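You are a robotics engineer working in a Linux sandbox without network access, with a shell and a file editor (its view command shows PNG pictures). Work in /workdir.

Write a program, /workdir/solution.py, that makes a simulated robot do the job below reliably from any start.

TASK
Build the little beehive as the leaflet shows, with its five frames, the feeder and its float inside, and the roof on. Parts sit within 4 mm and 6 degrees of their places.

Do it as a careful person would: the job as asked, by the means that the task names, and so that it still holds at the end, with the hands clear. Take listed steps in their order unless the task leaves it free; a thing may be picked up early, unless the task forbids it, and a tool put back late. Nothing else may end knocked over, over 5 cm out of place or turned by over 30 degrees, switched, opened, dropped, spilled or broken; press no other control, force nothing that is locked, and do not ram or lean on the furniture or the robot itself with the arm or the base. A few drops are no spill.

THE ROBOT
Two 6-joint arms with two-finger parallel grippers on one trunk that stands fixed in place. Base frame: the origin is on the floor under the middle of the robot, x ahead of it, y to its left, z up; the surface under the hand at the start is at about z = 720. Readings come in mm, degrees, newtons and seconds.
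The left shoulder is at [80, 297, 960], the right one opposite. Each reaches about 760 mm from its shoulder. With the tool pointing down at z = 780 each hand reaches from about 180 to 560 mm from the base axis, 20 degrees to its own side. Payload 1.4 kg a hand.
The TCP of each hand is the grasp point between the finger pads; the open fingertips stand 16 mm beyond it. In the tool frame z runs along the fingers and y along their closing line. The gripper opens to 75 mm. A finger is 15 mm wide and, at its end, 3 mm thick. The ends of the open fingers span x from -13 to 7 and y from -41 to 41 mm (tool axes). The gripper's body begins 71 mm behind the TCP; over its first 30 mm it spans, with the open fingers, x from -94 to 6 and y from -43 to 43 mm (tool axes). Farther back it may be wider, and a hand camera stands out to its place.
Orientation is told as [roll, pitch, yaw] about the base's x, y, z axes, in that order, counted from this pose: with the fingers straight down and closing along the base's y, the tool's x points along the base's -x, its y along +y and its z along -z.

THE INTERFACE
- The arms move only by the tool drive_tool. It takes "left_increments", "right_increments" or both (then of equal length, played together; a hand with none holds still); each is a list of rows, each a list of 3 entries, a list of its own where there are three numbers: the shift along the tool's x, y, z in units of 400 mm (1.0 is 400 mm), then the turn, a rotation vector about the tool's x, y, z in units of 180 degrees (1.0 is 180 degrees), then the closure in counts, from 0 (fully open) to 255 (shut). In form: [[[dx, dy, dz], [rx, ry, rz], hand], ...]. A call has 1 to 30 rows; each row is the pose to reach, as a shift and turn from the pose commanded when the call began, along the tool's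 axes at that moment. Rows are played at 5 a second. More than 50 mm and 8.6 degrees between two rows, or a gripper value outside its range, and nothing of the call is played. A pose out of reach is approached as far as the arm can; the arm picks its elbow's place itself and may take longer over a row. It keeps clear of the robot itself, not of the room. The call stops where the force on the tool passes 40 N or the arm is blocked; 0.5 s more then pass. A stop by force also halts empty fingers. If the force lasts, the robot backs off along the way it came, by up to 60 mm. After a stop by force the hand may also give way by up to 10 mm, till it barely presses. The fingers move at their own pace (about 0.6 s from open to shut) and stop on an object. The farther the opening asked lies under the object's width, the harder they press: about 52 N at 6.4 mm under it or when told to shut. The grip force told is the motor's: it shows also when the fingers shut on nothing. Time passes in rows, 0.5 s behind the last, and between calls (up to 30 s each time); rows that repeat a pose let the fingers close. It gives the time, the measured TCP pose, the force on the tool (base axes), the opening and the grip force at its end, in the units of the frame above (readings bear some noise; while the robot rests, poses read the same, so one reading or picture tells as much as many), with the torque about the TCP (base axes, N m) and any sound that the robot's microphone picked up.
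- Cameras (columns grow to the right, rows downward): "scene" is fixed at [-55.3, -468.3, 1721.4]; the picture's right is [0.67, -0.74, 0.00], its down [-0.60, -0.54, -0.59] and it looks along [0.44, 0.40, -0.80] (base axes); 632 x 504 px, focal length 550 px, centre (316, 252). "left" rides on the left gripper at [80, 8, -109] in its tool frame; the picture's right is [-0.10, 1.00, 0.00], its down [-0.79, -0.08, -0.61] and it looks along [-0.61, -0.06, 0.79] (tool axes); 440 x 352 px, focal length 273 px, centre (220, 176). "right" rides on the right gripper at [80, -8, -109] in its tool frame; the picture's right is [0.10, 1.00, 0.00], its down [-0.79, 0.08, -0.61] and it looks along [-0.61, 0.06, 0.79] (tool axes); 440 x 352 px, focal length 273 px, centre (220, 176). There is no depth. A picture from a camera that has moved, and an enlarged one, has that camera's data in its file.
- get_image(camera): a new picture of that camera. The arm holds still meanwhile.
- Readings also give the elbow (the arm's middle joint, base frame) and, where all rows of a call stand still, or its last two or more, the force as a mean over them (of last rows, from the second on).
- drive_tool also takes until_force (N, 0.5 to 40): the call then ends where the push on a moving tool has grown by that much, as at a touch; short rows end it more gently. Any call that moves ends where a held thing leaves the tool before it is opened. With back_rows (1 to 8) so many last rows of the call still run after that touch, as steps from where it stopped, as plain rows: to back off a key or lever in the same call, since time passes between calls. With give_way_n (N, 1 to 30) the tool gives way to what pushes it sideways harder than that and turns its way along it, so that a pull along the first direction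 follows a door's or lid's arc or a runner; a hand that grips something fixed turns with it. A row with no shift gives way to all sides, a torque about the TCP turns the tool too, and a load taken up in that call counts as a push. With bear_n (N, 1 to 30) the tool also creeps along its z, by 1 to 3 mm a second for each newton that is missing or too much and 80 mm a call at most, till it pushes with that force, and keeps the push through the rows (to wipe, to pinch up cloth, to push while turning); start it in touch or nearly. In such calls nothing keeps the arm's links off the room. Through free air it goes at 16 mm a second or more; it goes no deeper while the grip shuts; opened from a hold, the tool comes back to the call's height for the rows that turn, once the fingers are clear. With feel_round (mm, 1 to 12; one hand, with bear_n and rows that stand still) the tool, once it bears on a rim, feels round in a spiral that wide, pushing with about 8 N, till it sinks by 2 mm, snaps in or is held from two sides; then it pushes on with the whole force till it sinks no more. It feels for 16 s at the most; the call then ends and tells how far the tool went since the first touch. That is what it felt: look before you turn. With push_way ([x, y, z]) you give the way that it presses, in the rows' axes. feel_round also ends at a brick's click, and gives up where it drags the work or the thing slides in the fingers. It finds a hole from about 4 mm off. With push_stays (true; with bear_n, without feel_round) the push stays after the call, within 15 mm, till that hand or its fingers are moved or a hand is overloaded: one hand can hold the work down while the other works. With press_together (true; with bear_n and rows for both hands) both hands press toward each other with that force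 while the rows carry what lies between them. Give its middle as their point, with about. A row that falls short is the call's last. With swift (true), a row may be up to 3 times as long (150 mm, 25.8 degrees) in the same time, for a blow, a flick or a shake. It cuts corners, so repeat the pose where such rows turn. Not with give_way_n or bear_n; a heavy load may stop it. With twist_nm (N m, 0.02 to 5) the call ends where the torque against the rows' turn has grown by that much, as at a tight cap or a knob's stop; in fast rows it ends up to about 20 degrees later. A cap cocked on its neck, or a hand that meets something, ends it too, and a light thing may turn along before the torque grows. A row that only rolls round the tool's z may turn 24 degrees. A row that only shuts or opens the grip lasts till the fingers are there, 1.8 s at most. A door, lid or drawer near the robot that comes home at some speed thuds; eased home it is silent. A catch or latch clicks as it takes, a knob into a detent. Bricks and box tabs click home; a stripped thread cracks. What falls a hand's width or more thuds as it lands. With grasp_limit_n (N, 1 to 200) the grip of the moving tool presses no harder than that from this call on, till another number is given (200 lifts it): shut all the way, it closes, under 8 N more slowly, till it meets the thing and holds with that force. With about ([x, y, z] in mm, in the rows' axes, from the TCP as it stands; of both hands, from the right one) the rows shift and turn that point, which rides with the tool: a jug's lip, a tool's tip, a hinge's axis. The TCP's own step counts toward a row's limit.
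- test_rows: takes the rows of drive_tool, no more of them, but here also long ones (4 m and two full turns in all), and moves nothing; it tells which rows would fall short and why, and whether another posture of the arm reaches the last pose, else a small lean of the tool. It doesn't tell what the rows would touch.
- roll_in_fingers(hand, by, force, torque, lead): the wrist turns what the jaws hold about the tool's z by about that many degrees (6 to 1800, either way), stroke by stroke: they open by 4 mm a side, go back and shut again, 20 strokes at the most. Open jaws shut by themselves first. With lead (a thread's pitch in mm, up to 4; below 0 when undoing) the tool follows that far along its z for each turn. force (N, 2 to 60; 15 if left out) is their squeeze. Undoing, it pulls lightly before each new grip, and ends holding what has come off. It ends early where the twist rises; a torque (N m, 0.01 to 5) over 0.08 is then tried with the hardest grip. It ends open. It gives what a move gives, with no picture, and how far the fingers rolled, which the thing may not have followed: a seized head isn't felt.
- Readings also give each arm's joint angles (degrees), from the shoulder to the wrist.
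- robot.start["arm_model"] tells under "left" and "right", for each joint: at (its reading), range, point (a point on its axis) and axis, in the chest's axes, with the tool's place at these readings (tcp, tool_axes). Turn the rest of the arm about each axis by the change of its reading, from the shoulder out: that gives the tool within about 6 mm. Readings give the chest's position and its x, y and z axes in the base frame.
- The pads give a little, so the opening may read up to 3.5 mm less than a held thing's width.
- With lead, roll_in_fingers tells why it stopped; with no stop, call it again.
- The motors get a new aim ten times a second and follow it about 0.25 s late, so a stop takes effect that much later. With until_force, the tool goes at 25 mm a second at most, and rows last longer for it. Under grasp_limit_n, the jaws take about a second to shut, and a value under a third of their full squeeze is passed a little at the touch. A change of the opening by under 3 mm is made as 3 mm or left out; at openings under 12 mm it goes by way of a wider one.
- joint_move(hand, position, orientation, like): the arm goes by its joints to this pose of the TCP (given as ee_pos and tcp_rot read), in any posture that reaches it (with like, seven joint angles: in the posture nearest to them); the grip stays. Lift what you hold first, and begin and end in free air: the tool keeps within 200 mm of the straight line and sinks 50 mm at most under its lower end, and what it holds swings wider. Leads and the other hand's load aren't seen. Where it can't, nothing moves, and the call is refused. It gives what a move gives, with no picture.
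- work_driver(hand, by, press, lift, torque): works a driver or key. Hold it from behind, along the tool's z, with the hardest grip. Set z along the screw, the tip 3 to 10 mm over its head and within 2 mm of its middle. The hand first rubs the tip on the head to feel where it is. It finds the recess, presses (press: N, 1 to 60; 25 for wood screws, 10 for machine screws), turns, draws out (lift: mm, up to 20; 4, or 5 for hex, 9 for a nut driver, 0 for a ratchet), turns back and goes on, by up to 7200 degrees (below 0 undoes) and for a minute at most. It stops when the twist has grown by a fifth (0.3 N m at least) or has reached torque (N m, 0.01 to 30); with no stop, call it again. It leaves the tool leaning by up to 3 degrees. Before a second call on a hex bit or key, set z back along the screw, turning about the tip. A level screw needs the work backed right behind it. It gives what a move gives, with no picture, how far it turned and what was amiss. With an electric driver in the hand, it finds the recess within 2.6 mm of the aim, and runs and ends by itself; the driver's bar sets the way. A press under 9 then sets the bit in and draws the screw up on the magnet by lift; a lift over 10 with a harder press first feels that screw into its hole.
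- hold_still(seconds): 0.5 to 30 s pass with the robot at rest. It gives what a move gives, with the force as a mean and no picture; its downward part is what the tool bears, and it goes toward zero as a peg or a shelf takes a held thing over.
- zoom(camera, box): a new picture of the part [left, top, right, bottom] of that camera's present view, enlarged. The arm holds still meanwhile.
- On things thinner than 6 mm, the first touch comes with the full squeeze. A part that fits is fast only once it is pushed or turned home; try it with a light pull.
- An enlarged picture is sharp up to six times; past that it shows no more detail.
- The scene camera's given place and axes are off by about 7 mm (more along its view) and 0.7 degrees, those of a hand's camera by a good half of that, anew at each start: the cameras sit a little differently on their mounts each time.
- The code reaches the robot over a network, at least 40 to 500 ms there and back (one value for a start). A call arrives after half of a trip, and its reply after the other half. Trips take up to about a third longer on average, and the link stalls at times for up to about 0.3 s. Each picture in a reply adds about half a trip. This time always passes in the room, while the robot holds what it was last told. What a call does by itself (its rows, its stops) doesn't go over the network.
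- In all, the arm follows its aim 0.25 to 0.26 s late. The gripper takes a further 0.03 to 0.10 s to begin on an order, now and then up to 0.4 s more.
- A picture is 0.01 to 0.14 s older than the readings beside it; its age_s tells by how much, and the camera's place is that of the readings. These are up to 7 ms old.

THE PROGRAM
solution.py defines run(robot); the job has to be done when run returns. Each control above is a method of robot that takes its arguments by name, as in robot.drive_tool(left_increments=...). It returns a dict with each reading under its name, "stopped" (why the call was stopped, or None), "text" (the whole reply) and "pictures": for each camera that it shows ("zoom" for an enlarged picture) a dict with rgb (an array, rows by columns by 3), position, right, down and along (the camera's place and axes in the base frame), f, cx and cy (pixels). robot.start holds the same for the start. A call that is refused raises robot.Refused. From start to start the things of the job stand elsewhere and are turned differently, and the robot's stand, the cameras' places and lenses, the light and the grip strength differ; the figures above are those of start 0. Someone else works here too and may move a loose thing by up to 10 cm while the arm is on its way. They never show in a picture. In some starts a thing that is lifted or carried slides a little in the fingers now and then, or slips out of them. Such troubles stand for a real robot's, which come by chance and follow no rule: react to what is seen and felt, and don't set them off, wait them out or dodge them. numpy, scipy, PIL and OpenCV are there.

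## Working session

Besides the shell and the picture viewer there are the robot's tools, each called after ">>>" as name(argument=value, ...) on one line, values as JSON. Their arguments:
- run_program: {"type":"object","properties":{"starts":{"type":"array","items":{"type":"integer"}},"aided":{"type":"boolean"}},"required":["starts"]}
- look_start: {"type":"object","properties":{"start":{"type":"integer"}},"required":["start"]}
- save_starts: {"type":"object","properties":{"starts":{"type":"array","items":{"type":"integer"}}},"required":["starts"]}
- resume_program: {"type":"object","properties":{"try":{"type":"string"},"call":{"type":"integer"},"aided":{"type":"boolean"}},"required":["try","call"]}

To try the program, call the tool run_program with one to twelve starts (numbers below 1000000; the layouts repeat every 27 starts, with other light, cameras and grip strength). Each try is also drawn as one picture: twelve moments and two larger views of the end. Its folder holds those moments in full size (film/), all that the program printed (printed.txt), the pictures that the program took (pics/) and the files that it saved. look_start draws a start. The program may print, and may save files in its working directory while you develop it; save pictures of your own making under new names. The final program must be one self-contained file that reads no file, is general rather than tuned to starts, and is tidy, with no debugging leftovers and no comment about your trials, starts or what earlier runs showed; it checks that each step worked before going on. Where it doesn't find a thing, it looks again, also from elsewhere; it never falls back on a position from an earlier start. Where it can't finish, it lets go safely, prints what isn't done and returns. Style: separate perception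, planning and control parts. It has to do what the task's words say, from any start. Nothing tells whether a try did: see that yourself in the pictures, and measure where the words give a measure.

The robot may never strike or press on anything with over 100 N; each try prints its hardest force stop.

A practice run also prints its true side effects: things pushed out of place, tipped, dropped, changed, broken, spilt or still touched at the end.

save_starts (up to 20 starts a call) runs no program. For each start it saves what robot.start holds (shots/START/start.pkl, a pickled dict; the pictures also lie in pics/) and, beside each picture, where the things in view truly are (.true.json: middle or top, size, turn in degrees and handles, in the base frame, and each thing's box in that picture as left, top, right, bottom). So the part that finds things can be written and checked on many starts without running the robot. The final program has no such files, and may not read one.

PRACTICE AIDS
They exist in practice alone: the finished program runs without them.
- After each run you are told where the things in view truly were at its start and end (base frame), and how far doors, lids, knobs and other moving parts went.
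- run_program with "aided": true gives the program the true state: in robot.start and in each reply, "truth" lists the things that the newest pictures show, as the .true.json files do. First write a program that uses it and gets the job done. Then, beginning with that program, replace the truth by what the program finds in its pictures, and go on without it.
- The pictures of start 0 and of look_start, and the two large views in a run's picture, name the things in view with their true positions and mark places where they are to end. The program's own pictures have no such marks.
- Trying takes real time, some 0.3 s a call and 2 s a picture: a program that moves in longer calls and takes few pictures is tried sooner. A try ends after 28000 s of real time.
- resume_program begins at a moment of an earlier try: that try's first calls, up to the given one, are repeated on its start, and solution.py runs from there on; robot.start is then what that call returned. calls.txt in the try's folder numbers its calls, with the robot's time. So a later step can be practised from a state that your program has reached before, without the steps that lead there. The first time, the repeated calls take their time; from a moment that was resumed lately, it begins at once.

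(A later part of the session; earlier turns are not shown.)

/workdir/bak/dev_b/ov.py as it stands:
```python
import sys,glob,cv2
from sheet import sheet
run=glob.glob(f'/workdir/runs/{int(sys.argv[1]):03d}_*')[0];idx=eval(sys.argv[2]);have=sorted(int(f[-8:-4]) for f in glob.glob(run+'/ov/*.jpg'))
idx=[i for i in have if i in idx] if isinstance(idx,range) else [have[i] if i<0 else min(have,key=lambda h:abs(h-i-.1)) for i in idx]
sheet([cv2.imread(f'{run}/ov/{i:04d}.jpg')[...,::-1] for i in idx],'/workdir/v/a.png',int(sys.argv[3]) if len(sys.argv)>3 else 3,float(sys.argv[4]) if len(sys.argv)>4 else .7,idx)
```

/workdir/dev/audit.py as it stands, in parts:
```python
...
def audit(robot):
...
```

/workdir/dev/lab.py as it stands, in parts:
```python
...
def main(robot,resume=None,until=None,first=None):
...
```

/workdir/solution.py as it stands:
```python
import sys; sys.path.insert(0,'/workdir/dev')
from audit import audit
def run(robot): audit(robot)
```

>>> run_program(starts=[1036,1037,1038,1039,1040,1041,1042,1043,1044,1045,1046,1047], aided=true)

```text
start 1036: the program ran to its end; ended at 1117 s after 885 calls; force stops 0; side effects: none; picture: runs/066_start1036/film.png
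truly, at the start (base frame, mm): hive floor middle [520.0, 43.0, 785.0], turned -83.0 degrees; hive end wall middle [525.0, 430.0, 785.0], turned -90.0 degrees; hive end wall middle [525.0, 393.0, 785.0], turned -90.0 degrees; hive front wall middle [525.0, 349.0, 785.0], turned 0.0 degrees; hive back wall middle [525.0, 296.0, 785.0], turned 0.0 degrees; notched runner middle [525.0, 253.0, 743.0], turned 0.0 degrees; notched runner middle [525.0, 220.0, 743.0], turned 0.0 degrees; comb frame middle [555.0, -122.0, 774.0], turned -90.0 degrees; comb frame middle [555.0, -162.0, 774.0], turned -90.0 degrees; comb frame middle [555.0, -202.0, 774.0], turned -90.0 degrees; comb frame middle [555.0, -242.0, 774.0], turned -90.0 degrees; comb frame middle [555.0, -282.0, 774.0], turned -90.0 degrees; syrup feeder middle [555.0, -322.0, 774.0], turned -90.0 degrees; feeder float middle [335.0, -220.0, 726.0], turned -25.0 degrees; entrance block middle [321.0, 324.0, 735.0], turned 87.0 degrees; crown board middle [456.0, 598.0, 734.0], turned 8.0 degrees
truly, at the end (base frame, mm): hive floor middle [388.0, 57.0, 785.0], turned -172.0 degrees; hive back wall middle [400.0, -31.0, 792.0], turned -172.0 degrees; crown board middle [390.0, 38.0, 859.0], turned -172.0 degrees; feed hole cork middle [390.0, 38.0, 858.0], turned 176.0 degrees; hive roof middle [391.0, 38.0, 867.0], turned 8.0 degrees
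the cork has been moved
the cork has been moved
the feeder has slipped out of the fingers
the hive is built; mm from their places: end wall 1: 1.7, end wall 2: 0.9, back wall: 0.2, front wall: 0.8, entrance block: 1.6, runner 1: 0.2, runner 2: 0.8, frame 1: 2.2, frame 2: 1.4, frame 3: 1.9, frame 4: 1.9, frame 5: 0.7, feeder: 1.5, float: 1.7, crown board: 1.6, cork: 1.5, roof: 0.3

start 1037: the program ran to its end; ended at 988 s after 758 calls; force stops 0; side effects: none; picture: runs/066_start1037/film.png
truly, at the start (base frame, mm): hive floor middle [451.0, 100.0, 785.0], turned -95.0 degrees; hive end wall middle [475.0, 480.0, 785.0], turned -90.0 degrees; hive end wall middle [475.0, 443.0, 785.0], turned -90.0 degrees; hive front wall middle [475.0, 399.0, 785.0], turned 0.0 degrees; hive back wall middle [475.0, 346.0, 785.0], turned 0.0 degrees; notched runner middle [475.0, 303.0, 743.0], turned 0.0 degrees; notched runner middle [475.0, 270.0, 743.0], turned 0.0 degrees; comb frame middle [505.0, -72.0, 774.0], turned -90.0 degrees; comb frame middle [505.0, -112.0, 774.0], turned -90.0 degrees; comb frame middle [505.0, -152.0, 774.0], turned -90.0 degrees; comb frame middle [505.0, -192.0, 774.0], turned -90.0 degrees; comb frame middle [505.0, -232.0, 774.0], turned -90.0 degrees; syrup feeder middle [505.0, -272.0, 774.0], turned -90.0 degrees; feeder float middle [378.0, -124.0, 726.0], turned -169.0 degrees; entrance block middle [276.0, 157.0, 735.0], turned 50.0 degrees; crown board middle [458.0, 654.0, 734.0], turned 38.0 degrees
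truly, at the end (base frame, mm): hive floor middle [407.0, 90.0, 785.0], turned -95.0 degrees; hive end wall middle [418.0, -18.0, 792.0], turned -95.0 degrees; hive front wall middle [356.0, 93.0, 792.0], turned 85.0 degrees; entrance block middle [338.0, 96.0, 750.0], turned 85.0 degrees; crown board middle [426.0, 88.0, 859.0], turned -95.0 degrees; feed hole cork middle [427.0, 89.0, 858.0], turned 62.0 degrees; hive roof middle [426.0, 90.0, 867.0], turned -94.0 degrees
the hive is built; mm from their places: end wall 1: 0.6, end wall 2: 0.7, back wall: 1.0, front wall: 0.5, entrance block: 0.4, runner 1: 1.1, runner 2: 0.3, frame 1: 1.3, frame 2: 2.9, frame 3: 1.1, frame 4: 1.2, frame 5: 2.0, feeder: 2.1, float: 2.0, crown board: 0.2, cork: 1.1, roof: 2.1

start 1038: the program ran to its end; ended at 1139 s after 786 calls; force stops 0; side effects: none; picture: runs/066_start1038/film.png
truly, at the start (base frame, mm): hive floor middle [371.0, 152.0, 785.0], turned -18.0 degrees; hive end wall middle [425.0, 530.0, 785.0], turned -90.0 degrees; hive end wall middle [425.0, 493.0, 785.0], turned -90.0 degrees; hive front wall middle [425.0, 449.0, 785.0], turned 0.0 degrees; hive back wall middle [425.0, 396.0, 785.0], turned 0.0 degrees; notched runner middle [425.0, 353.0, 743.0], turned 0.0 degrees; notched runner middle [425.0, 320.0, 743.0], turned 0.0 degrees; comb frame middle [455.0, -22.0, 774.0], turned -90.0 degrees; comb frame middle [455.0, -62.0, 774.0], turned -90.0 degrees; comb frame middle [455.0, -102.0, 774.0], turned -90.0 degrees; comb frame middle [455.0, -142.0, 774.0], turned -90.0 degrees; comb frame middle [455.0, -182.0, 774.0], turned -90.0 degrees; syrup feeder middle [455.0, -222.0, 774.0], turned -90.0 degrees; feeder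 float middle [319.0, -147.0, 726.0], turned -91.0 degrees; entrance block middle [255.0, 539.0, 735.0], turned 88.0 degrees; crown board middle [415.0, 719.0, 734.0], turned 64.0 degrees
truly, at the end (base frame, mm): hive floor middle [321.0, 167.0, 785.0], turned -148.0 degrees; hive end wall middle [241.0, 95.0, 792.0], turned -148.0 degrees; hive back wall middle [368.0, 93.0, 792.0], turned -148.0 degrees; crown board middle [331.0, 151.0, 859.0], turned -148.0 degrees; feed hole cork middle [332.0, 151.0, 858.0], turned 31.0 degrees; hive roof middle [332.0, 150.0, 867.0], turned 32.0 degrees
the hive is built; mm from their places: end wall 1: 0.4, end wall 2: 0.6, back wall: 1.3, front wall: 0.9, entrance block: 1.4, runner 1: 1.7, runner 2: 0.8, frame 1: 1.9, frame 2: 2.0, frame 3: 1.7, frame 4: 1.5, frame 5: 1.9, feeder: 1.5, float: 1.7, crown board: 0.8, cork: 1.5, roof: 1.1

start 1039: the program ran to its end; ended at 1204 s after 771 calls; force stops 0; side effects: none; picture: runs/066_start1039/film.png
truly, at the start (base frame, mm): hive floor middle [353.0, 139.0, 785.0], turned -88.0 degrees; hive end wall middle [375.0, 530.0, 785.0], turned -90.0 degrees; hive end wall middle [375.0, 493.0, 785.0], turned -90.0 degrees; hive front wall middle [375.0, 449.0, 785.0], turned 0.0 degrees; hive back wall middle [375.0, 396.0, 785.0], turned 0.0 degrees; notched runner middle [375.0, 353.0, 743.0], turned 0.0 degrees; notched runner middle [375.0, 320.0, 743.0], turned 0.0 degrees; comb frame middle [405.0, -22.0, 774.0], turned -90.0 degrees; comb frame middle [405.0, -62.0, 774.0], turned -90.0 degrees; comb frame middle [405.0, -102.0, 774.0], turned -90.0 degrees; comb frame middle [405.0, -142.0, 774.0], turned -90.0 degrees; comb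 frame middle [405.0, -182.0, 774.0], turned -90.0 degrees; syrup feeder middle [405.0, -222.0, 774.0], turned -90.0 degrees; feeder float middle [262.0, -97.0, 726.0], turned -138.0 degrees; entrance block middle [205.0, 145.0, 735.0], turned 99.0 degrees; crown board middle [331.0, 718.0, 734.0], turned 96.0 degrees
truly, at the end (base frame, mm): hive floor middle [384.0, 150.0, 785.0], turned -89.0 degrees; hive end wall middle [402.0, 256.0, 792.0], turned -89.0 degrees; hive front wall middle [334.0, 148.0, 792.0], turned 91.0 degrees; entrance block middle [317.0, 149.0, 750.0], turned -89.0 degrees; crown board middle [402.0, 152.0, 859.0], turned 91.0 degrees; feed hole cork middle [402.0, 152.0, 858.0], turned -2.0 degrees; hive roof middle [402.0, 152.0, 867.0], turned -89.0 degrees
the hive is built; mm from their places: end wall 1: 1.7, end wall 2: 1.3, back wall: 0.7, front wall: 1.6, entrance block: 1.3, runner 1: 1.3, runner 2: 0.9, frame 1: 1.1, frame 2: 0.9, frame 3: 0.9, frame 4: 1.1, frame 5: 0.6, feeder: 1.2, float: 1.7, crown board: 2.5, cork: 2.4, roof: 2.1

start 1040: the program ran to its end; ended at 1109 s after 883 calls; force stops 0; side effects: none; picture: runs/066_start1040/film.png
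truly, at the start (base frame, mm): hive floor middle [460.0, 90.0, 785.0], turned -179.0 degrees; hive end wall middle [425.0, 480.0, 785.0], turned -90.0 degrees; hive end wall middle [425.0, 443.0, 785.0], turned -90.0 degrees; hive front wall middle [425.0, 399.0, 785.0], turned 0.0 degrees; hive back wall middle [425.0, 346.0, 785.0], turned 0.0 degrees; notched runner middle [425.0, 303.0, 743.0], turned 0.0 degrees; notched runner middle [425.0, 270.0, 743.0], turned 0.0 degrees; comb frame middle [455.0, -72.0, 774.0], turned -90.0 degrees; comb frame middle [455.0, -112.0, 774.0], turned -90.0 degrees; comb frame middle [455.0, -152.0, 774.0], turned -90.0 degrees; comb frame middle [455.0, -192.0, 774.0], turned -90.0 degrees; comb frame middle [455.0, -232.0, 774.0], turned -90.0 degrees; syrup feeder middle [455.0, -272.0, 774.0], turned -90.0 degrees; feeder float middle [255.0, -231.0, 726.0], turned -132.0 degrees; entrance block middle [241.0, 257.0, 735.0], turned -162.0 degrees; crown board middle [426.0, 672.0, 734.0], turned -127.0 degrees
truly, at the end (base frame, mm): hive floor middle [314.0, 117.0, 785.0], turned -149.0 degrees; hive end wall middle [415.0, 155.0, 792.0], turned -149.0 degrees; hive front wall middle [289.0, 161.0, 792.0], turned 31.0 degrees; comb frame middle [311.0, 94.0, 794.0], turned 30.0 degrees; entrance block middle [279.0, 175.0, 750.0], turned -149.0 degrees; crown board middle [324.0, 100.0, 859.0], turned 31.0 degrees; feed hole cork middle [325.0, 100.0, 858.0], turned 1.0 degrees; hive roof middle [326.0, 100.0, 867.0], turned -149.0 degrees
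the cork has slipped out of the fingers
the hive is built; mm from their places: end wall 1: 0.6, end wall 2: 0.5, back wall: 0.8, front wall: 1.4, entrance block: 1.8, runner 1: 0.8, runner 2: 1.2, frame 1: 1.7, frame 2: 1.9, frame 3: 1.3, frame 4: 0.8, frame 5: 1.0, feeder: 1.4, float: 1.6, crown board: 1.1, cork: 1.6, roof: 2.5

start 1041: the program ran to its end; ended at 1115 s after 794 calls; force stops 0; side effects: none; picture: runs/066_start1041/film.png
truly, at the start (base frame, mm): hive floor middle [291.0, 123.0, 785.0], turned -93.0 degrees; hive end wall middle [425.0, 480.0, 785.0], turned -90.0 degrees; hive end wall middle [425.0, 443.0, 785.0], turned -90.0 degrees; hive front wall middle [425.0, 399.0, 785.0], turned 0.0 degrees; hive back wall middle [425.0, 346.0, 785.0], turned 0.0 degrees; notched runner middle [425.0, 303.0, 743.0], turned 0.0 degrees; notched runner middle [425.0, 270.0, 743.0], turned 0.0 degrees; comb frame middle [455.0, -72.0, 774.0], turned -90.0 degrees; comb frame middle [455.0, -112.0, 774.0], turned -90.0 degrees; comb frame middle [455.0, -152.0, 774.0], turned -90.0 degrees; comb frame middle [455.0, -192.0, 774.0], turned -90.0 degrees; comb frame middle [455.0, -232.0, 774.0], turned -90.0 degrees; syrup feeder middle [455.0, -272.0, 774.0], turned -90.0 degrees; feeder float middle [327.0, -195.0, 726.0], turned 170.0 degrees; entrance block middle [245.0, 452.0, 735.0], turned -68.0 degrees; crown board middle [362.0, 660.0, 734.0], turned 105.0 degrees
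truly, at the end (base frame, mm): hive floor middle [340.0, 111.0, 785.0], turned -153.0 degrees; hive front wall middle [318.0, 156.0, 792.0], turned 27.0 degrees; comb frame middle [362.0, 102.0, 794.0], turned 26.0 degrees; entrance block middle [309.0, 172.0, 750.0], turned -153.0 degrees; crown board middle [349.0, 95.0, 859.0], turned 27.0 degrees; feed hole cork middle [349.0, 96.0, 858.0], turned 73.0 degrees; hive roof middle [349.0, 95.0, 867.0], turned 27.0 degrees
the floor has been moved
the hive is built; mm from their places: end wall 1: 0.4, end wall 2: 0.7, back wall: 0.3, front wall: 1.2, entrance block: 0.8, runner 1: 0.5, runner 2: 1.0, frame 1: 1.4, frame 2: 1.4, frame 3: 1.5, frame 4: 0.4, frame 5: 1.7, feeder: 1.1, float: 1.6, crown board: 1.1, cork: 2.4, roof: 1.5

start 1042: the program ran to its end; ended at 966 s after 625 calls; force stops 1, the hardest at 50 N; side effects: none; picture: runs/066_start1042/film.png
truly, at the start (base frame, mm): hive floor middle [389.0, 43.0, 785.0], turned -95.0 degrees; hive end wall middle [425.0, 430.0, 785.0], turned -90.0 degrees; hive end wall middle [425.0, 393.0, 785.0], turned -90.0 degrees; hive front wall middle [425.0, 349.0, 785.0], turned 0.0 degrees; hive back wall middle [425.0, 296.0, 785.0], turned 0.0 degrees; notched runner middle [425.0, 253.0, 743.0], turned 0.0 degrees; notched runner middle [425.0, 220.0, 743.0], turned 0.0 degrees; comb frame middle [455.0, -122.0, 774.0], turned -90.0 degrees; comb frame middle [455.0, -162.0, 774.0], turned -90.0 degrees; comb frame middle [455.0, -202.0, 774.0], turned -90.0 degrees; comb frame middle [455.0, -242.0, 774.0], turned -90.0 degrees; comb frame middle [455.0, -282.0, 774.0], turned -90.0 degrees; syrup feeder middle [455.0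, -322.0, 774.0], turned -90.0 degrees; feeder float middle [256.0, -248.0, 726.0], turned -3.0 degrees; entrance block middle [250.0, 226.0, 735.0], turned -117.0 degrees; crown board middle [437.0, 612.0, 734.0], turned 0.0 degrees
truly, at the end (base frame, mm): hive floor middle [411.0, 41.0, 785.0], turned -179.0 degrees; hive end wall middle [518.0, 25.0, 792.0], turned -179.0 degrees; hive end wall middle [305.0, 20.0, 792.0], turned -179.0 degrees; hive front wall middle [408.0, 91.0, 792.0], turned 1.0 degrees; hive back wall middle [414.0, -48.0, 792.0], turned -179.0 degrees; notched runner middle [425.0, 253.0, 743.0], turned 0.0 degrees; notched runner middle [425.0, 220.0, 743.0], turned 0.0 degrees; comb frame middle [455.0, -122.0, 774.0], turned -90.0 degrees; comb frame middle [455.0, -162.0, 774.0], turned -90.0 degrees; comb frame middle [455.0, -202.0, 774.0], turned -90.0 degrees; comb frame middle [455.0, -242.0, 774.0], turned -90.0 degrees; comb frame middle [455.0, -282.0, 774.0], turned -90.0 degrees; syrup feeder middle [455.0, -322.0, 774.0], turned -90.0 degrees; feeder float middle [256.0, -248.0, 726.0], turned -3.0 degrees; entrance block middle [395.0, 110.0, 759.0], turned 179.0 degrees; crown board middle [437.0, 612.0, 734.0], turned 0.0 degrees
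the entrance block won't go in
the entrance block won't go in
giving up, can't find: entrance block; not done: entrance block, runner 1, runner 2, frame 1, frame 2, frame 3, frame 4, frame 5, feeder, float, crown board, cork, roof

start 1043: the program ran to its end; ended at 1130 s after 772 calls; force stops 0; side effects: none; picture: runs/066_start1043/film.png
truly, at the start (base frame, mm): hive floor middle [434.0, 8.0, 785.0], turned -90.0 degrees; hive end wall middle [425.0, 380.0, 785.0], turned -90.0 degrees; hive end wall middle [425.0, 343.0, 785.0], turned -90.0 degrees; hive front wall middle [425.0, 299.0, 785.0], turned 0.0 degrees; hive back wall middle [425.0, 246.0, 785.0], turned 0.0 degrees; notched runner middle [425.0, 203.0, 743.0], turned 0.0 degrees; notched runner middle [425.0, 170.0, 743.0], turned 0.0 degrees; comb frame middle [455.0, -172.0, 774.0], turned -90.0 degrees; comb frame middle [455.0, -212.0, 774.0], turned -90.0 degrees; comb frame middle [455.0, -252.0, 774.0], turned -90.0 degrees; comb frame middle [455.0, -292.0, 774.0], turned -90.0 degrees; comb frame middle [455.0, -332.0, 774.0], turned -90.0 degrees; syrup feeder middle [455.0, -372.0, 774.0], turned -90.0 degrees; feeder float middle [214.0, -72.0, 726.0], turned -163.0 degrees; entrance block middle [245.0, 167.0, 735.0], turned 132.0 degrees; crown board middle [290.0, 530.0, 734.0], turned 96.0 degrees
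truly, at the end (base frame, mm): hive floor middle [381.0, 6.0, 785.0], turned -168.0 degrees; comb frame middle [399.0, -9.0, 794.0], turned 13.0 degrees; crown board middle [385.0, -13.0, 859.0], turned 12.0 degrees; hive roof middle [385.0, -12.0, 867.0], turned 12.0 degrees
the hive is built; mm from their places: end wall 1: 2.0, end wall 2: 2.1, back wall: 2.3, front wall: 1.7, entrance block: 0.7, runner 1: 2.7, runner 2: 1.9, frame 1: 2.2, frame 2: 1.6, frame 3: 1.1, frame 4: 1.5, frame 5: 1.0, feeder: 0.9, float: 1.4, crown board: 0.7, cork: 0.9, roof: 0.6

start 1044: the program ran to its end; ended at 998 s after 779 calls; force stops 0; side effects: none; picture: runs/066_start1044/film.png
truly, at the start (base frame, mm): hive floor middle [398.0, 156.0, 785.0], turned -1.0 degrees; hive end wall middle [475.0, 530.0, 785.0], turned -90.0 degrees; hive end wall middle [475.0, 493.0, 785.0], turned -90.0 degrees; hive front wall middle [475.0, 449.0, 785.0], turned 0.0 degrees; hive back wall middle [475.0, 396.0, 785.0], turned 0.0 degrees; notched runner middle [475.0, 353.0, 743.0], turned 0.0 degrees; notched runner middle [475.0, 320.0, 743.0], turned 0.0 degrees; comb frame middle [505.0, -22.0, 774.0], turned -90.0 degrees; comb frame middle [505.0, -62.0, 774.0], turned -90.0 degrees; comb frame middle [505.0, -102.0, 774.0], turned -90.0 degrees; comb frame middle [505.0, -142.0, 774.0], turned -90.0 degrees; comb frame middle [505.0, -182.0, 774.0], turned -90.0 degrees; syrup feeder middle [505.0, -222.0, 774.0], turned -90.0 degrees; feeder float middle [301.0, -84.0, 726.0], turned -32.0 degrees; entrance block middle [550.0, 560.0, 735.0], turned 4.0 degrees; crown board middle [502.0, 694.0, 734.0], turned 168.0 degrees
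truly, at the end (base frame, mm): hive floor middle [345.0, 159.0, 785.0], turned -150.0 degrees; hive front wall middle [321.0, 203.0, 792.0], turned 30.0 degrees; entrance block middle [311.0, 217.0, 750.0], turned -150.0 degrees; crown board middle [354.0, 141.0, 859.0], turned 29.0 degrees; feed hole cork middle [355.0, 141.0, 858.0], turned 107.0 degrees; hive roof middle [354.0, 141.0, 867.0], turned 29.0 degrees
the hive is built; mm from their places: end wall 1: 0.4, end wall 2: 0.7, back wall: 0.9, front wall: 1.0, entrance block: 1.6, runner 1: 0.9, runner 2: 0.5, frame 1: 1.3, frame 2: 1.0, frame 3: 1.1, frame 4: 1.6, frame 5: 0.6, feeder: 1.0, float: 1.6, crown board: 1.8, cork: 2.5, roof: 1.0

start 1045: the program ran to its end; ended at 1193 s after 782 calls; force stops 0; side effects: none; picture: runs/066_start1045/film.png
truly, at the start (base frame, mm): hive floor middle [301.0, 172.0, 785.0], turned 81.0 degrees; hive end wall middle [425.0, 530.0, 785.0], turned -90.0 degrees; hive end wall middle [425.0, 493.0, 785.0], turned -90.0 degrees; hive front wall middle [425.0, 449.0, 785.0], turned 0.0 degrees; hive back wall middle [425.0, 396.0, 785.0], turned 0.0 degrees; notched runner middle [425.0, 353.0, 743.0], turned 0.0 degrees; notched runner middle [425.0, 320.0, 743.0], turned 0.0 degrees; comb frame middle [455.0, -22.0, 774.0], turned -90.0 degrees; comb frame middle [455.0, -62.0, 774.0], turned -90.0 degrees; comb frame middle [455.0, -102.0, 774.0], turned -90.0 degrees; comb frame middle [455.0, -142.0, 774.0], turned -90.0 degrees; comb frame middle [455.0, -182.0, 774.0], turned -90.0 degrees; syrup feeder middle [455.0, -222.0, 774.0], turned -90.0 degrees; feeder float middle [249.0, -238.0, 726.0], turned -6.0 degrees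; entrance block middle [249.0, 469.0, 735.0], turned 24.0 degrees; crown board middle [323.0, 701.0, 734.0], turned -102.0 degrees
truly, at the end (base frame, mm): hive floor middle [333.0, 153.0, 785.0], turned -159.0 degrees; hive front wall middle [315.0, 200.0, 792.0], turned 21.0 degrees; entrance block middle [309.0, 217.0, 750.0], turned 21.0 degrees; crown board middle [341.0, 135.0, 859.0], turned -159.0 degrees; feed hole cork middle [341.0, 135.0, 858.0], turned 112.0 degrees; hive roof middle [341.0, 137.0, 867.0], turned 21.0 degrees
the hive is built; mm from their places: end wall 1: 1.0, end wall 2: 1.0, back wall: 1.7, front wall: 0.9, entrance block: 0.8, runner 1: 1.5, runner 2: 0.5, frame 1: 1.5, frame 2: 1.5, frame 3: 1.8, frame 4: 1.4, frame 5: 1.5, feeder: 2.1, float: 2.6, crown board: 0.5, cork: 1.2, roof: 1.6

start 1046: the program ran to its end; ended at 1038 s after 925 calls; force stops 0; side effects: none; picture: runs/066_start1046/film.png
truly, at the start (base frame, mm): hive floor middle [489.0, 68.0, 785.0], turned -92.0 degrees; hive end wall middle [525.0, 430.0, 785.0], turned -90.0 degrees; hive end wall middle [525.0, 393.0, 785.0], turned -90.0 degrees; hive front wall middle [525.0, 349.0, 785.0], turned 0.0 degrees; hive back wall middle [525.0, 296.0, 785.0], turned 0.0 degrees; notched runner middle [525.0, 253.0, 743.0], turned 0.0 degrees; notched runner middle [525.0, 220.0, 743.0], turned 0.0 degrees; comb frame middle [555.0, -122.0, 774.0], turned -90.0 degrees; comb frame middle [555.0, -162.0, 774.0], turned -90.0 degrees; comb frame middle [555.0, -202.0, 774.0], turned -90.0 degrees; comb frame middle [555.0, -242.0, 774.0], turned -90.0 degrees; comb frame middle [555.0, -282.0, 774.0], turned -90.0 degrees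; syrup feeder middle [555.0, -322.0, 774.0], turned -90.0 degrees; feeder float middle [415.0, -91.0, 726.0], turned -111.0 degrees; entrance block middle [336.0, 161.0, 735.0], turned 100.0 degrees; crown board middle [595.0, 600.0, 734.0], turned -19.0 degrees
truly, at the end (base frame, mm): hive floor middle [437.0, 28.0, 785.0], turned 179.0 degrees; hive end wall middle [330.0, 9.0, 792.0], turned 179.0 degrees; hive back wall middle [434.0, -60.0, 792.0], turned 179.0 degrees; comb frame middle [422.0, 10.0, 794.0], turned -2.0 degrees; crown board middle [436.0, 8.0, 859.0], turned 179.0 degrees; hive roof middle [437.0, 9.0, 867.0], turned 179.0 degrees
the hive is built; mm from their places: end wall 1: 1.6, end wall 2: 1.9, back wall: 1.1, front wall: 0.8, entrance block: 1.4, runner 1: 1.4, runner 2: 0.6, frame 1: 2.0, frame 2: 1.8, frame 3: 1.3, frame 4: 1.6, frame 5: 1.2, feeder: 0.7, float: 1.7, crown board: 1.0, cork: 0.7, roof: 0.9

start 1047: the program ran to its end; ended at 1050 s after 830 calls; force stops 0; side effects: none; picture: runs/066_start1047/film.png
truly, at the start (base frame, mm): hive floor middle [459.0, 42.0, 785.0], turned -97.0 degrees; hive end wall middle [425.0, 430.0, 785.0], turned -90.0 degrees; hive end wall middle [425.0, 393.0, 785.0], turned -90.0 degrees; hive front wall middle [425.0, 349.0, 785.0], turned 0.0 degrees; hive back wall middle [425.0, 296.0, 785.0], turned 0.0 degrees; notched runner middle [425.0, 253.0, 743.0], turned 0.0 degrees; notched runner middle [425.0, 220.0, 743.0], turned 0.0 degrees; comb frame middle [455.0, -122.0, 774.0], turned -90.0 degrees; comb frame middle [455.0, -162.0, 774.0], turned -90.0 degrees; comb frame middle [455.0, -202.0, 774.0], turned -90.0 degrees; comb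 frame middle [455.0, -242.0, 774.0], turned -90.0 degrees; comb frame middle [455.0, -282.0, 774.0], turned -90.0 degrees; syrup feeder middle [455.0, -322.0, 774.0], turned -90.0 degrees; feeder float middle [275.0, -277.0, 726.0], turned 116.0 degrees; entrance block middle [269.0, 358.0, 735.0], turned 31.0 degrees; crown board middle [356.0, 620.0, 734.0], turned 133.0 degrees
truly, at the end (base frame, mm): hive floor middle [335.0, 76.0, 785.0], turned -157.0 degrees; hive end wall middle [245.0, 17.0, 792.0], turned -157.0 degrees; comb frame middle [357.0, 65.0, 794.0], turned 22.0 degrees; entrance block middle [309.0, 140.0, 750.0], turned 23.0 degrees; crown board middle [343.0, 59.0, 859.0], turned 23.0 degrees; feed hole cork middle [343.0, 59.0, 858.0], turned -4.0 degrees; hive roof middle [344.0, 59.0, 867.0], turned 23.0 degrees
the hive is built; mm from their places: end wall 1: 0.5, end wall 2: 0.8, back wall: 0.6, front wall: 1.2, entrance block: 0.7, runner 1: 0.6, runner 2: 1.4, frame 1: 1.7, frame 2: 2.0, frame 3: 1.7, frame 4: 1.3, frame 5: 1.6, feeder: 0.8, float: 1.9, crown board: 0.7, cork: 1.1, roof: 1.5
```

```bash
cd /workdir; cp bak/built_064.py solution.py
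python3 - <<'EOF'
import glob,numpy as np
rows={}
for d in sorted(glob.glob('/workdir/runs/066_*')):
    if d.endswith('1042'): continue
    for l in open(d+'/audit.txt'):
        n,v=l.split('|');v=v.split()
        rows.setdefault(n.strip(),[]).append(None if v[0]=='never' else [float(x) for x in v])
for n,R in rows.items():
    print('%-15s'%n,' '.join('  --    ' if r is None else '%3.1f/%3.1f%s'%(r[1],max(abs(r[5]) if n!='cork' else 0,r[6]),'*' if r[0]<0 else ' ') for r in R))
EOF
cat runs/066_start1042/audit.txt | head -6; grep -n "" runs/066_start1042/calls.txt | tail -3
```

```text
end wall 1      1.4/0.0  1.3/0.0  0.6/0.0  2.1/0.0  0.4/0.0  1.3/0.0  1.8/0.0  0.6/0.0  1.8/0.0  1.8/0.0  0.5/0.0 
end wall 2      0.9/0.0  0.4/0.0  1.2/0.0  1.0/0.0  0.4/0.0  0.5/0.0  2.8/0.0  1.7/0.0  0.3/0.0  2.0/0.0  0.7/0.0 
back wall       0.4/0.0  0.6/0.0  1.4/0.0  0.6/0.0  0.4/0.0  0.7/0.0  1.8/0.0  0.5/0.0  1.5/0.0  1.7/0.0  0.9/0.0 
front wall      1.1/0.0  1.5/0.0  0.9/0.0  1.3/0.0  1.3/0.0  1.1/0.0  1.6/0.0  1.4/0.0  0.4/0.0  0.7/0.0  0.9/0.0 
entrance block  1.8/0.0  0.3/0.0  1.1/0.0  2.3/0.0  1.6/0.0  0.9/0.0  0.9/0.0  2.1/0.0  1.1/0.0  1.3/0.0  1.1/0.0 
runner 1        0.8/1.0  1.3/0.0  1.1/0.0  0.6/2.0  1.0/0.0  0.3/0.0  1.8/0.0  0.7/2.0  1.4/0.0  1.6/0.0  0.8/0.0 
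runner 2        1.3/0.0  1.4/2.0  1.2/0.0  0.3/0.0  1.3/0.0  1.5/0.0  2.6/0.0  0.6/0.0  0.9/0.0  0.3/0.0  1.7/0.0 
frame 1         1.2/1.0  1.2/0.0  1.4/0.0  0.5/0.0  1.6/1.0  1.2/0.0  1.2/2.0  1.8/0.0  1.2/1.0  1.6/1.0  1.6/0.0 
frame 2         0.8/1.0  1.6/0.0  0.9/0.0  0.8/0.0  1.8/1.0  1.5/0.0  0.5/2.0  1.1/1.0  1.2/1.0  1.0/1.0  1.5/1.0 
frame 3         1.0/1.0  0.8/0.0  1.4/0.0  0.5/0.0  1.7/1.0  1.3/1.0  0.9/1.0  1.1/0.0  1.5/1.0  0.6/1.0  1.1/1.0 
frame 4         1.1/1.0  0.6/0.0  1.3/0.0  0.8/0.0  1.2/1.0  0.8/1.0  2.2/2.0  1.2/0.0  1.7/1.0  1.0/1.0  1.5/1.0 
frame 5         0.4/1.0  1.1/0.0  2.1/0.0  0.8/0.0  1.6/1.0  1.5/0.0  0.4/2.0  0.7/0.0  1.5/1.0  1.4/1.0  1.5/1.0 
feeder          1.5/1.0  1.6/0.0  1.8/0.0  1.7/0.0  1.2/1.0  1.2/0.0  0.7/2.0  1.2/1.0  2.1/1.0  0.9/1.0  0.6/1.0 
float           1.7/1.0  0.6/1.0  0.5/0.0  0.9/0.0  1.1/1.0  0.2/0.0  0.7/1.0  0.6/0.0  1.3/0.0  0.7/1.0  1.0/1.0 
crown board     0.7/0.0  0.5/0.0  0.4/0.0  2.0/0.0  0.7/0.0  1.1/0.0  0.4/0.0  1.6/1.0  1.2/0.0  1.2/0.0  0.8/0.0 
cork              --     1.3/0.0    --     2.1/0.0  1.4/0.0    --       --       --     1.3/0.0    --       --    
roof              --     1.7/1.0    --     2.1/0.0  2.3/0.0    --       --       --     2.2/0.0    --       --    
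end wall 1 | 621 0.2 0.1 0.0 -0.2 0.0 0.0
end wall 2 | 621 1.3 -0.4 -1.2 -0.2 0.0 0.0
back wall | 621 1.5 -1.4 0.1 -0.2 0.0 0.0
front wall | 621 2.2 2.1 0.7 -0.2 0.0 0.0
entrance block | never
runner 1 | never
623:623 958.6 s drive_tool
624:624 960.0 s drive_tool
625:625 965.5 s drive_tool
```

View /workdir/runs/066_start1042/film.png

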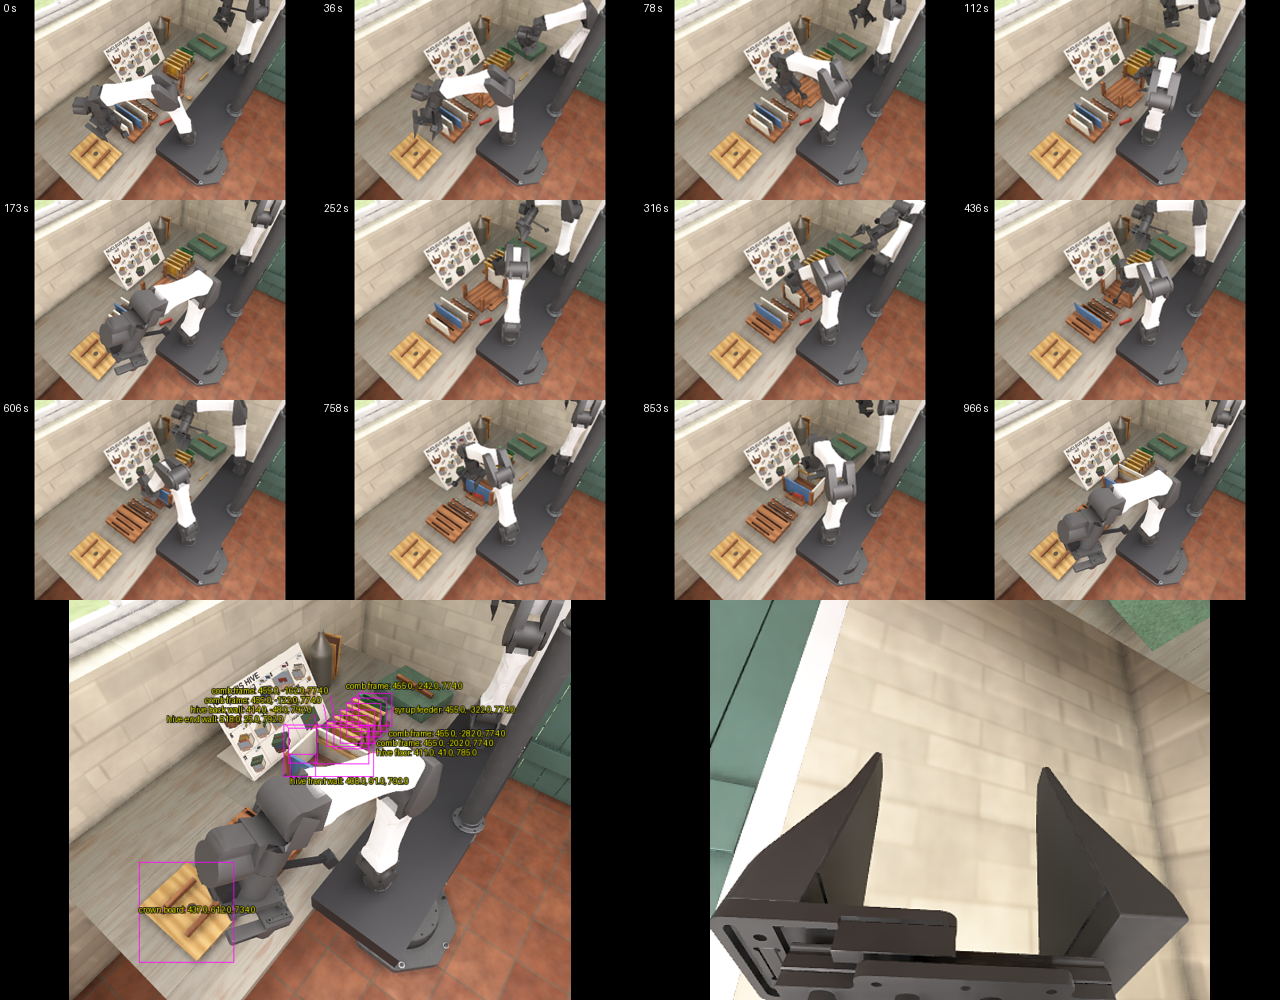

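```bash
cd /workdir/runs/066_start1042; awk '$2>600' calls.txt | awk '{printf "%s:%s:%s ", $1,int($2),substr($4,1,1)}' | fold -w 220; echo; ls pics/*.png | sed 's/pics\///; s/.png//' | sort -n | tail -n 175 | tr '\n' ' '; head -c 600 calls.txt; ls
```

```text
413:601:d 414:601:g 415:601:z 416:601:z 417:603:d 418:603:g 419:603:z 420:603:z 421:605:d 422:605:g 423:606:z 424:606:z 425:608:d 426:608:g 427:608:z 428:608:z 429:610:d 430:610:g 431:610:z 432:610:z 433:612:d 434:612:g 
435:612:z 436:613:z 437:615:d 438:615:g 439:615:z 440:615:z 441:632:d 442:632:g 443:632:z 444:633:z 445:635:d 446:636:d 447:637:d 448:637:g 449:637:z 450:637:z 451:639:d 452:639:g 453:639:z 454:640:z 455:641:d 456:641:g 
457:641:z 458:642:z 459:643:d 460:644:g 461:644:z 462:644:z 463:646:d 464:646:g 465:646:z 466:647:z 467:649:d 468:649:g 469:649:z 470:649:z 471:652:d 472:652:g 473:652:z 474:652:z 475:655:d 476:655:g 477:655:z 478:655:z 
479:657:d 480:657:g 481:658:z 482:658:z 483:677:d 484:677:g 485:677:z 486:677:z 487:680:d 488:680:g 489:680:z 490:680:z 491:683:d 492:683:g 493:683:z 494:683:z 495:685:d 496:685:g 497:686:z 498:686:z 499:688:d 500:688:g 
501:688:z 502:688:z 503:691:d 504:691:g 505:691:z 506:691:z 507:693:d 508:694:g 509:694:z 510:694:z 511:698:d 512:699:d 513:700:d 514:704:d 515:704:g 516:704:z 517:704:z 518:710:d 519:712:d 520:718:d 521:718:g 522:718:z 
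523:726:d 524:727:d 525:727:g 526:727:z 527:732:d 528:732:g 529:732:z 530:735:d 531:737:d 532:738:d 533:739:g 534:739:z 535:741:d 536:744:d 537:744:g 538:744:z 539:752:d 540:753:d 541:753:g 542:753:z 543:758:d 544:758:g 
545:758:z 546:764:d 547:764:g 548:772:d 549:772:g 550:779:d 551:779:g 552:782:d 553:782:g 554:787:d 555:787:g 556:791:d 557:791:g 558:797:d 559:797:g 560:803:d 561:803:g 562:808:d 563:808:g 564:813:d 565:813:g 566:817:d 
567:817:g 568:820:d 569:820:g 570:823:d 571:823:g 572:830:d 573:833:d 574:833:g 575:837:d 576:837:g 577:841:d 578:841:g 579:845:d 580:845:g 581:852:d 582:852:g 583:858:d 584:858:g 585:862:d 586:862:g 587:867:d 588:867:g 
589:871:d 590:872:g 591:878:d 592:878:g 593:882:d 594:882:g 595:885:d 596:885:g 597:891:d 598:891:g 599:899:d 600:903:d 601:903:g 602:907:d 603:907:g 604:912:d 605:912:g 606:918:d 607:918:g 608:925:d 609:925:g 610:930:d 
611:930:g 612:934:d 613:934:g 614:941:d 615:941:g 616:945:d 617:945:g 618:947:d 619:948:g 620:951:d 621:951:g 622:953:d 623:958:d 624:960:d 625:965:d 
384_zoom 386_left 387_zoom 388_zoom 391_left 392_zoom 393_zoom 395_left 396_zoom 397_zoom 399_left 400_zoom 401_zoom 403_left 404_zoom 405_zoom 407_left 408_zoom 409_zoom 412_left 413_zoom 414_zoom 416_left 417_zoom 418_zoom 420_left 421_zoom 422_zoom 426_left 427_zoom 428_zoom 430_left 431_zoom 432_zoom 434_left 435_zoom 437_zoom 439_left 440_zoom 441_zoom 443_left 444_zoom 445_zoom 447_left 448_zoom 449_zoom 451_left 452_zoom 453_zoom 455_left 456_zoom 457_zoom 459_left 460_zoom 461_zoom 464_left 465_zoom 466_zoom 468_left 469_zoom 470_zoom 472_left 473_zoom 474_zoom 476_left 477_zoom 478_zoom 480_left 481_zoom 482_zoom 484_left 485_zoom 486_zoom 490_left 491_zoom 492_zoom 495_left 496_zoom 497_zoom 499_left 500_zoom 501_zoom 503_left 504_zoom 505_zoom 507_left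 508_zoom 509_zoom 511_left 512_zoom 513_zoom 515_left 516_zoom 517_zoom 519_left 520_zoom 521_zoom 523_left 524_zoom 525_zoom 528_left 529_zoom 530_zoom 532_left 533_zoom 534_zoom 536_left 537_zoom 538_zoom 540_left 541_zoom 542_zoom 544_left 545_zoom 546_zoom 548_left 549_zoom 550_zoom 552_left 553_zoom 554_zoom 559_left 560_zoom 561_zoom 566_left 567_zoom 570_left 571_zoom 573_left 574_zoom 578_left 579_zoom 582_left 583_zoom 586_left 587_zoom 590_left 591_zoom 593_scene 595_left 597_right 599_left 601_right 603_left 605_right 607_left 610_right 612_left 614_right 616_left 618_right 621_left 623_right 625_left 627_right 630_left 632_right 634_left 636_right 638_left 640_right 642_left 644_right 646_left 650_right 652_left 654_right 656_left 658_right 660_left 662_right 664_left 666_right 669_left 671_right 1 2.9 s drive_tool
2 7.5 s drive_tool
3 7.6 s get_image
4 15.6 s drive_tool
5 15.7 s get_image
6 21.7 s drive_tool
7 21.8 s get_image
8 28.4 s drive_tool
9 28.4 s get_image
10 31.7 s drive_tool
11 31.8 s get_image
12 35.6 s drive_tool
13 35.6 s get_image
14 40.3 s drive_tool
15 40.4 s get_image
16 45.3 s drive_tool
17 45.4 s get_image
18 49.4 s drive_tool
19 49.5 s get_image
20 56.4 s drive_tool
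21 58.1 s drive_tool
22 62.4 s drive_tool
23 62.5 s get_image
24 67.3 s drive_tool
25 67.4 s get_image
26 72.0 s drive_tool
27 72.1 s get_image
28 74.1 s drive_tool
29 74.2 s get_image
30 77.7 s drive_audit.txt
calls.txt
film
film.png
pics
printed.txt
solution.py
```

```bash
cd /workdir; D=runs/066_start1042/pics; f(){ for n in "$@"; do ls $D/${n}_*.png; done; }; python3 - <<'EOF'
import cv2,glob,numpy as np
D='/workdir/runs/066_start1042/pics/'
ns=[420,421,422,426,427,428,430,431,432,434,435,437,443,444,445,447,448,449,459,460,461,464,465,466]
t=[]
for n in ns:
    p=glob.glob(D+'%d_*.png'%n)[0];im=cv2.resize(cv2.imread(p),(320,256),interpolation=cv2.INTER_AREA);cv2.putText(im,p.split('/')[-1][:-4],(3,14),0,.5,(255,255,255),2);cv2.putText(im,p.split('/')[-1][:-4],(3,14),0,.5,(0,0,200),1);t.append(im)
cv2.imwrite('/workdir/v/a.png',np.vstack([np.hstack(t[k:k+6]) for k in range(0,len(t),6)]))
EOF
```

```text
(no output)
```

View /workdir/v/a.png

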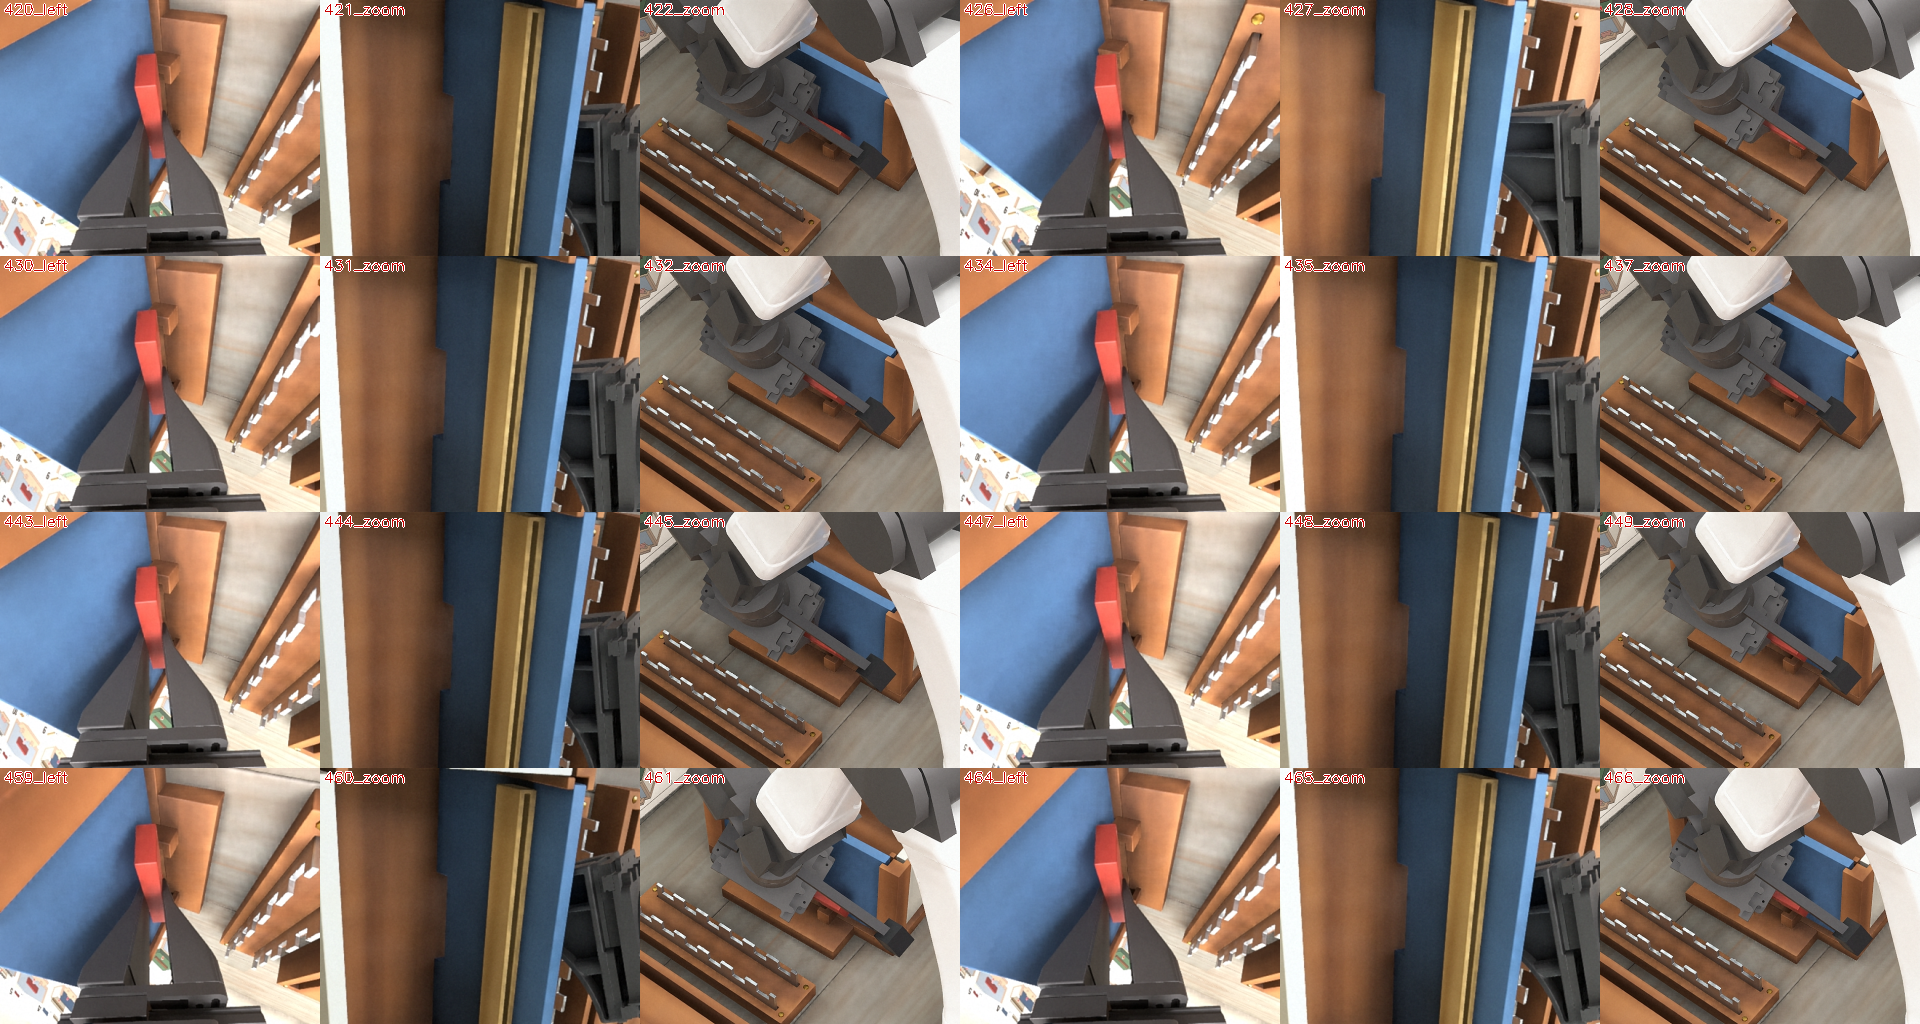

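```bash
cd /workdir; cat > solution.py <<'EOF'
import sys; sys.path.insert(0,'/workdir/dev')
from lab import *
def run(robot): main(robot,until='runner 1')
EOF
cat dev/replay.py | head -60; cat dev/ov.py
```

```text
"replays a run's belief operations with the present code: replay.py RUN [first call] [last call] [ov]"
from lab import *
def replay(run,first=0,last=10**9,each=None):
    d=folder(run);LIVE[0]=False
    cps=sorted(int(f.split('cp')[-1][:-4]) for f in glob.glob(d+'/cp*.pkl'));c0=max([c for c in cps if c<=first] or cps[:1]);B=checkpoint(run,c0)
    nodes={n.name:n for n in B.belief.nodes}
    class U(pickle.Unpickler):
        def persistent_load(s,p):
            if p[0]=='pic': return (lambda:Picture(nodes[p[1]],cv2.imdecode(np.frombuffer(p[2],np.uint8),1),p[3],p[4],np.array(p[5],np.float32)))
            return SHAPES[p[1]] if p[0]=='shape' else nodes[p[1]] if p[0]=='node' else B.belief.arms[p[1]]
    real=lambda x:[real(y) for y in x] if isinstance(x,list) else x() if callable(x) and x.__name__=='<lambda>' else x
    o=open(d+'/ops.bin','rb');ROBOT[0]=type('R',(),{})
    while True:
        try: n,cls,name,a,k,truth=U(o).load()
        except EOFError: return B
        if n<=c0 and c0: continue
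        if n>last: return B
        if name=='measure_platform': continue
        if name=='reverse': name,a='reframe',(a[0],a[0].shape,turn('z',180))
        if name in('observe','seat') and gap(a[0].pose,a[1].pose@a[2])[1]>90:
            F=np.eye(len(B.belief.cov));F[a[0].index,a[0].index]=adjoint(turn('z',180));B.belief.cov=F@B.belief.cov@F.T;a[0].local=a[0].local@turn('z',180)
        ROBOT[0].n=n;r=getattr(B.belief if cls=='Belief' else B.eyes,name)(*real(list(a)),**k)
        if name=='explain' and each: each(B,n,r,truth)
if __name__=='__main__':
    errs=[];ov='ov' in sys.argv;quiet='q' in sys.argv;os.chdir('/tmp')
    def each(B,n,sight,truth):
        if ov: pictures_seen(B.eyes,sight)
        for t in B.belief.known():
            if isinstance(t.parent,ArmModel) and len(sight.pictures)>1:
                e=true_error(B.belief,t,truth)
                if e is not None: errs.append(e)
                if not quiet: log(t.name,t.parent.name,e,'%.2f/%d'%sight.seen([t]),'hive %.2f/%d'%sight.seen(B.belief.family(B.floor)))
    replay(sys.argv[1],*[int(x) for x in sys.argv[2:] if x.isdigit()],each=each)
    if errs: e=np.abs(errs);print(len(e),'rms',np.sqrt((e**2).mean(0)),'max',e.max(0))
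import sys,glob,cv2
from sheet import sheet
a=sys.argv[1].split('.');run=glob.glob('/workdir/runs/%03d_start%s'%(int(a[0]),a[1] if a[1:] else '*'))[0];idx=eval(sys.argv[2]);have=sorted(int(f[-8:-4]) for f in glob.glob(run+'/ov/*.jpg'))
idx=[i for i in have if i in idx] if isinstance(idx,range) else [have[i] if i<0 else min(have,key=lambda h:abs(h-i-.1)) for i in idx]
sheet([cv2.imread(f'{run}/ov/{i:04d}.jpg')[...,::-1] for i in idx],'/workdir/v/a.png',int(sys.argv[3]) if len(sys.argv)>3 else 3,float(sys.argv[4]) if len(sys.argv)>4 else .7,idx)
```

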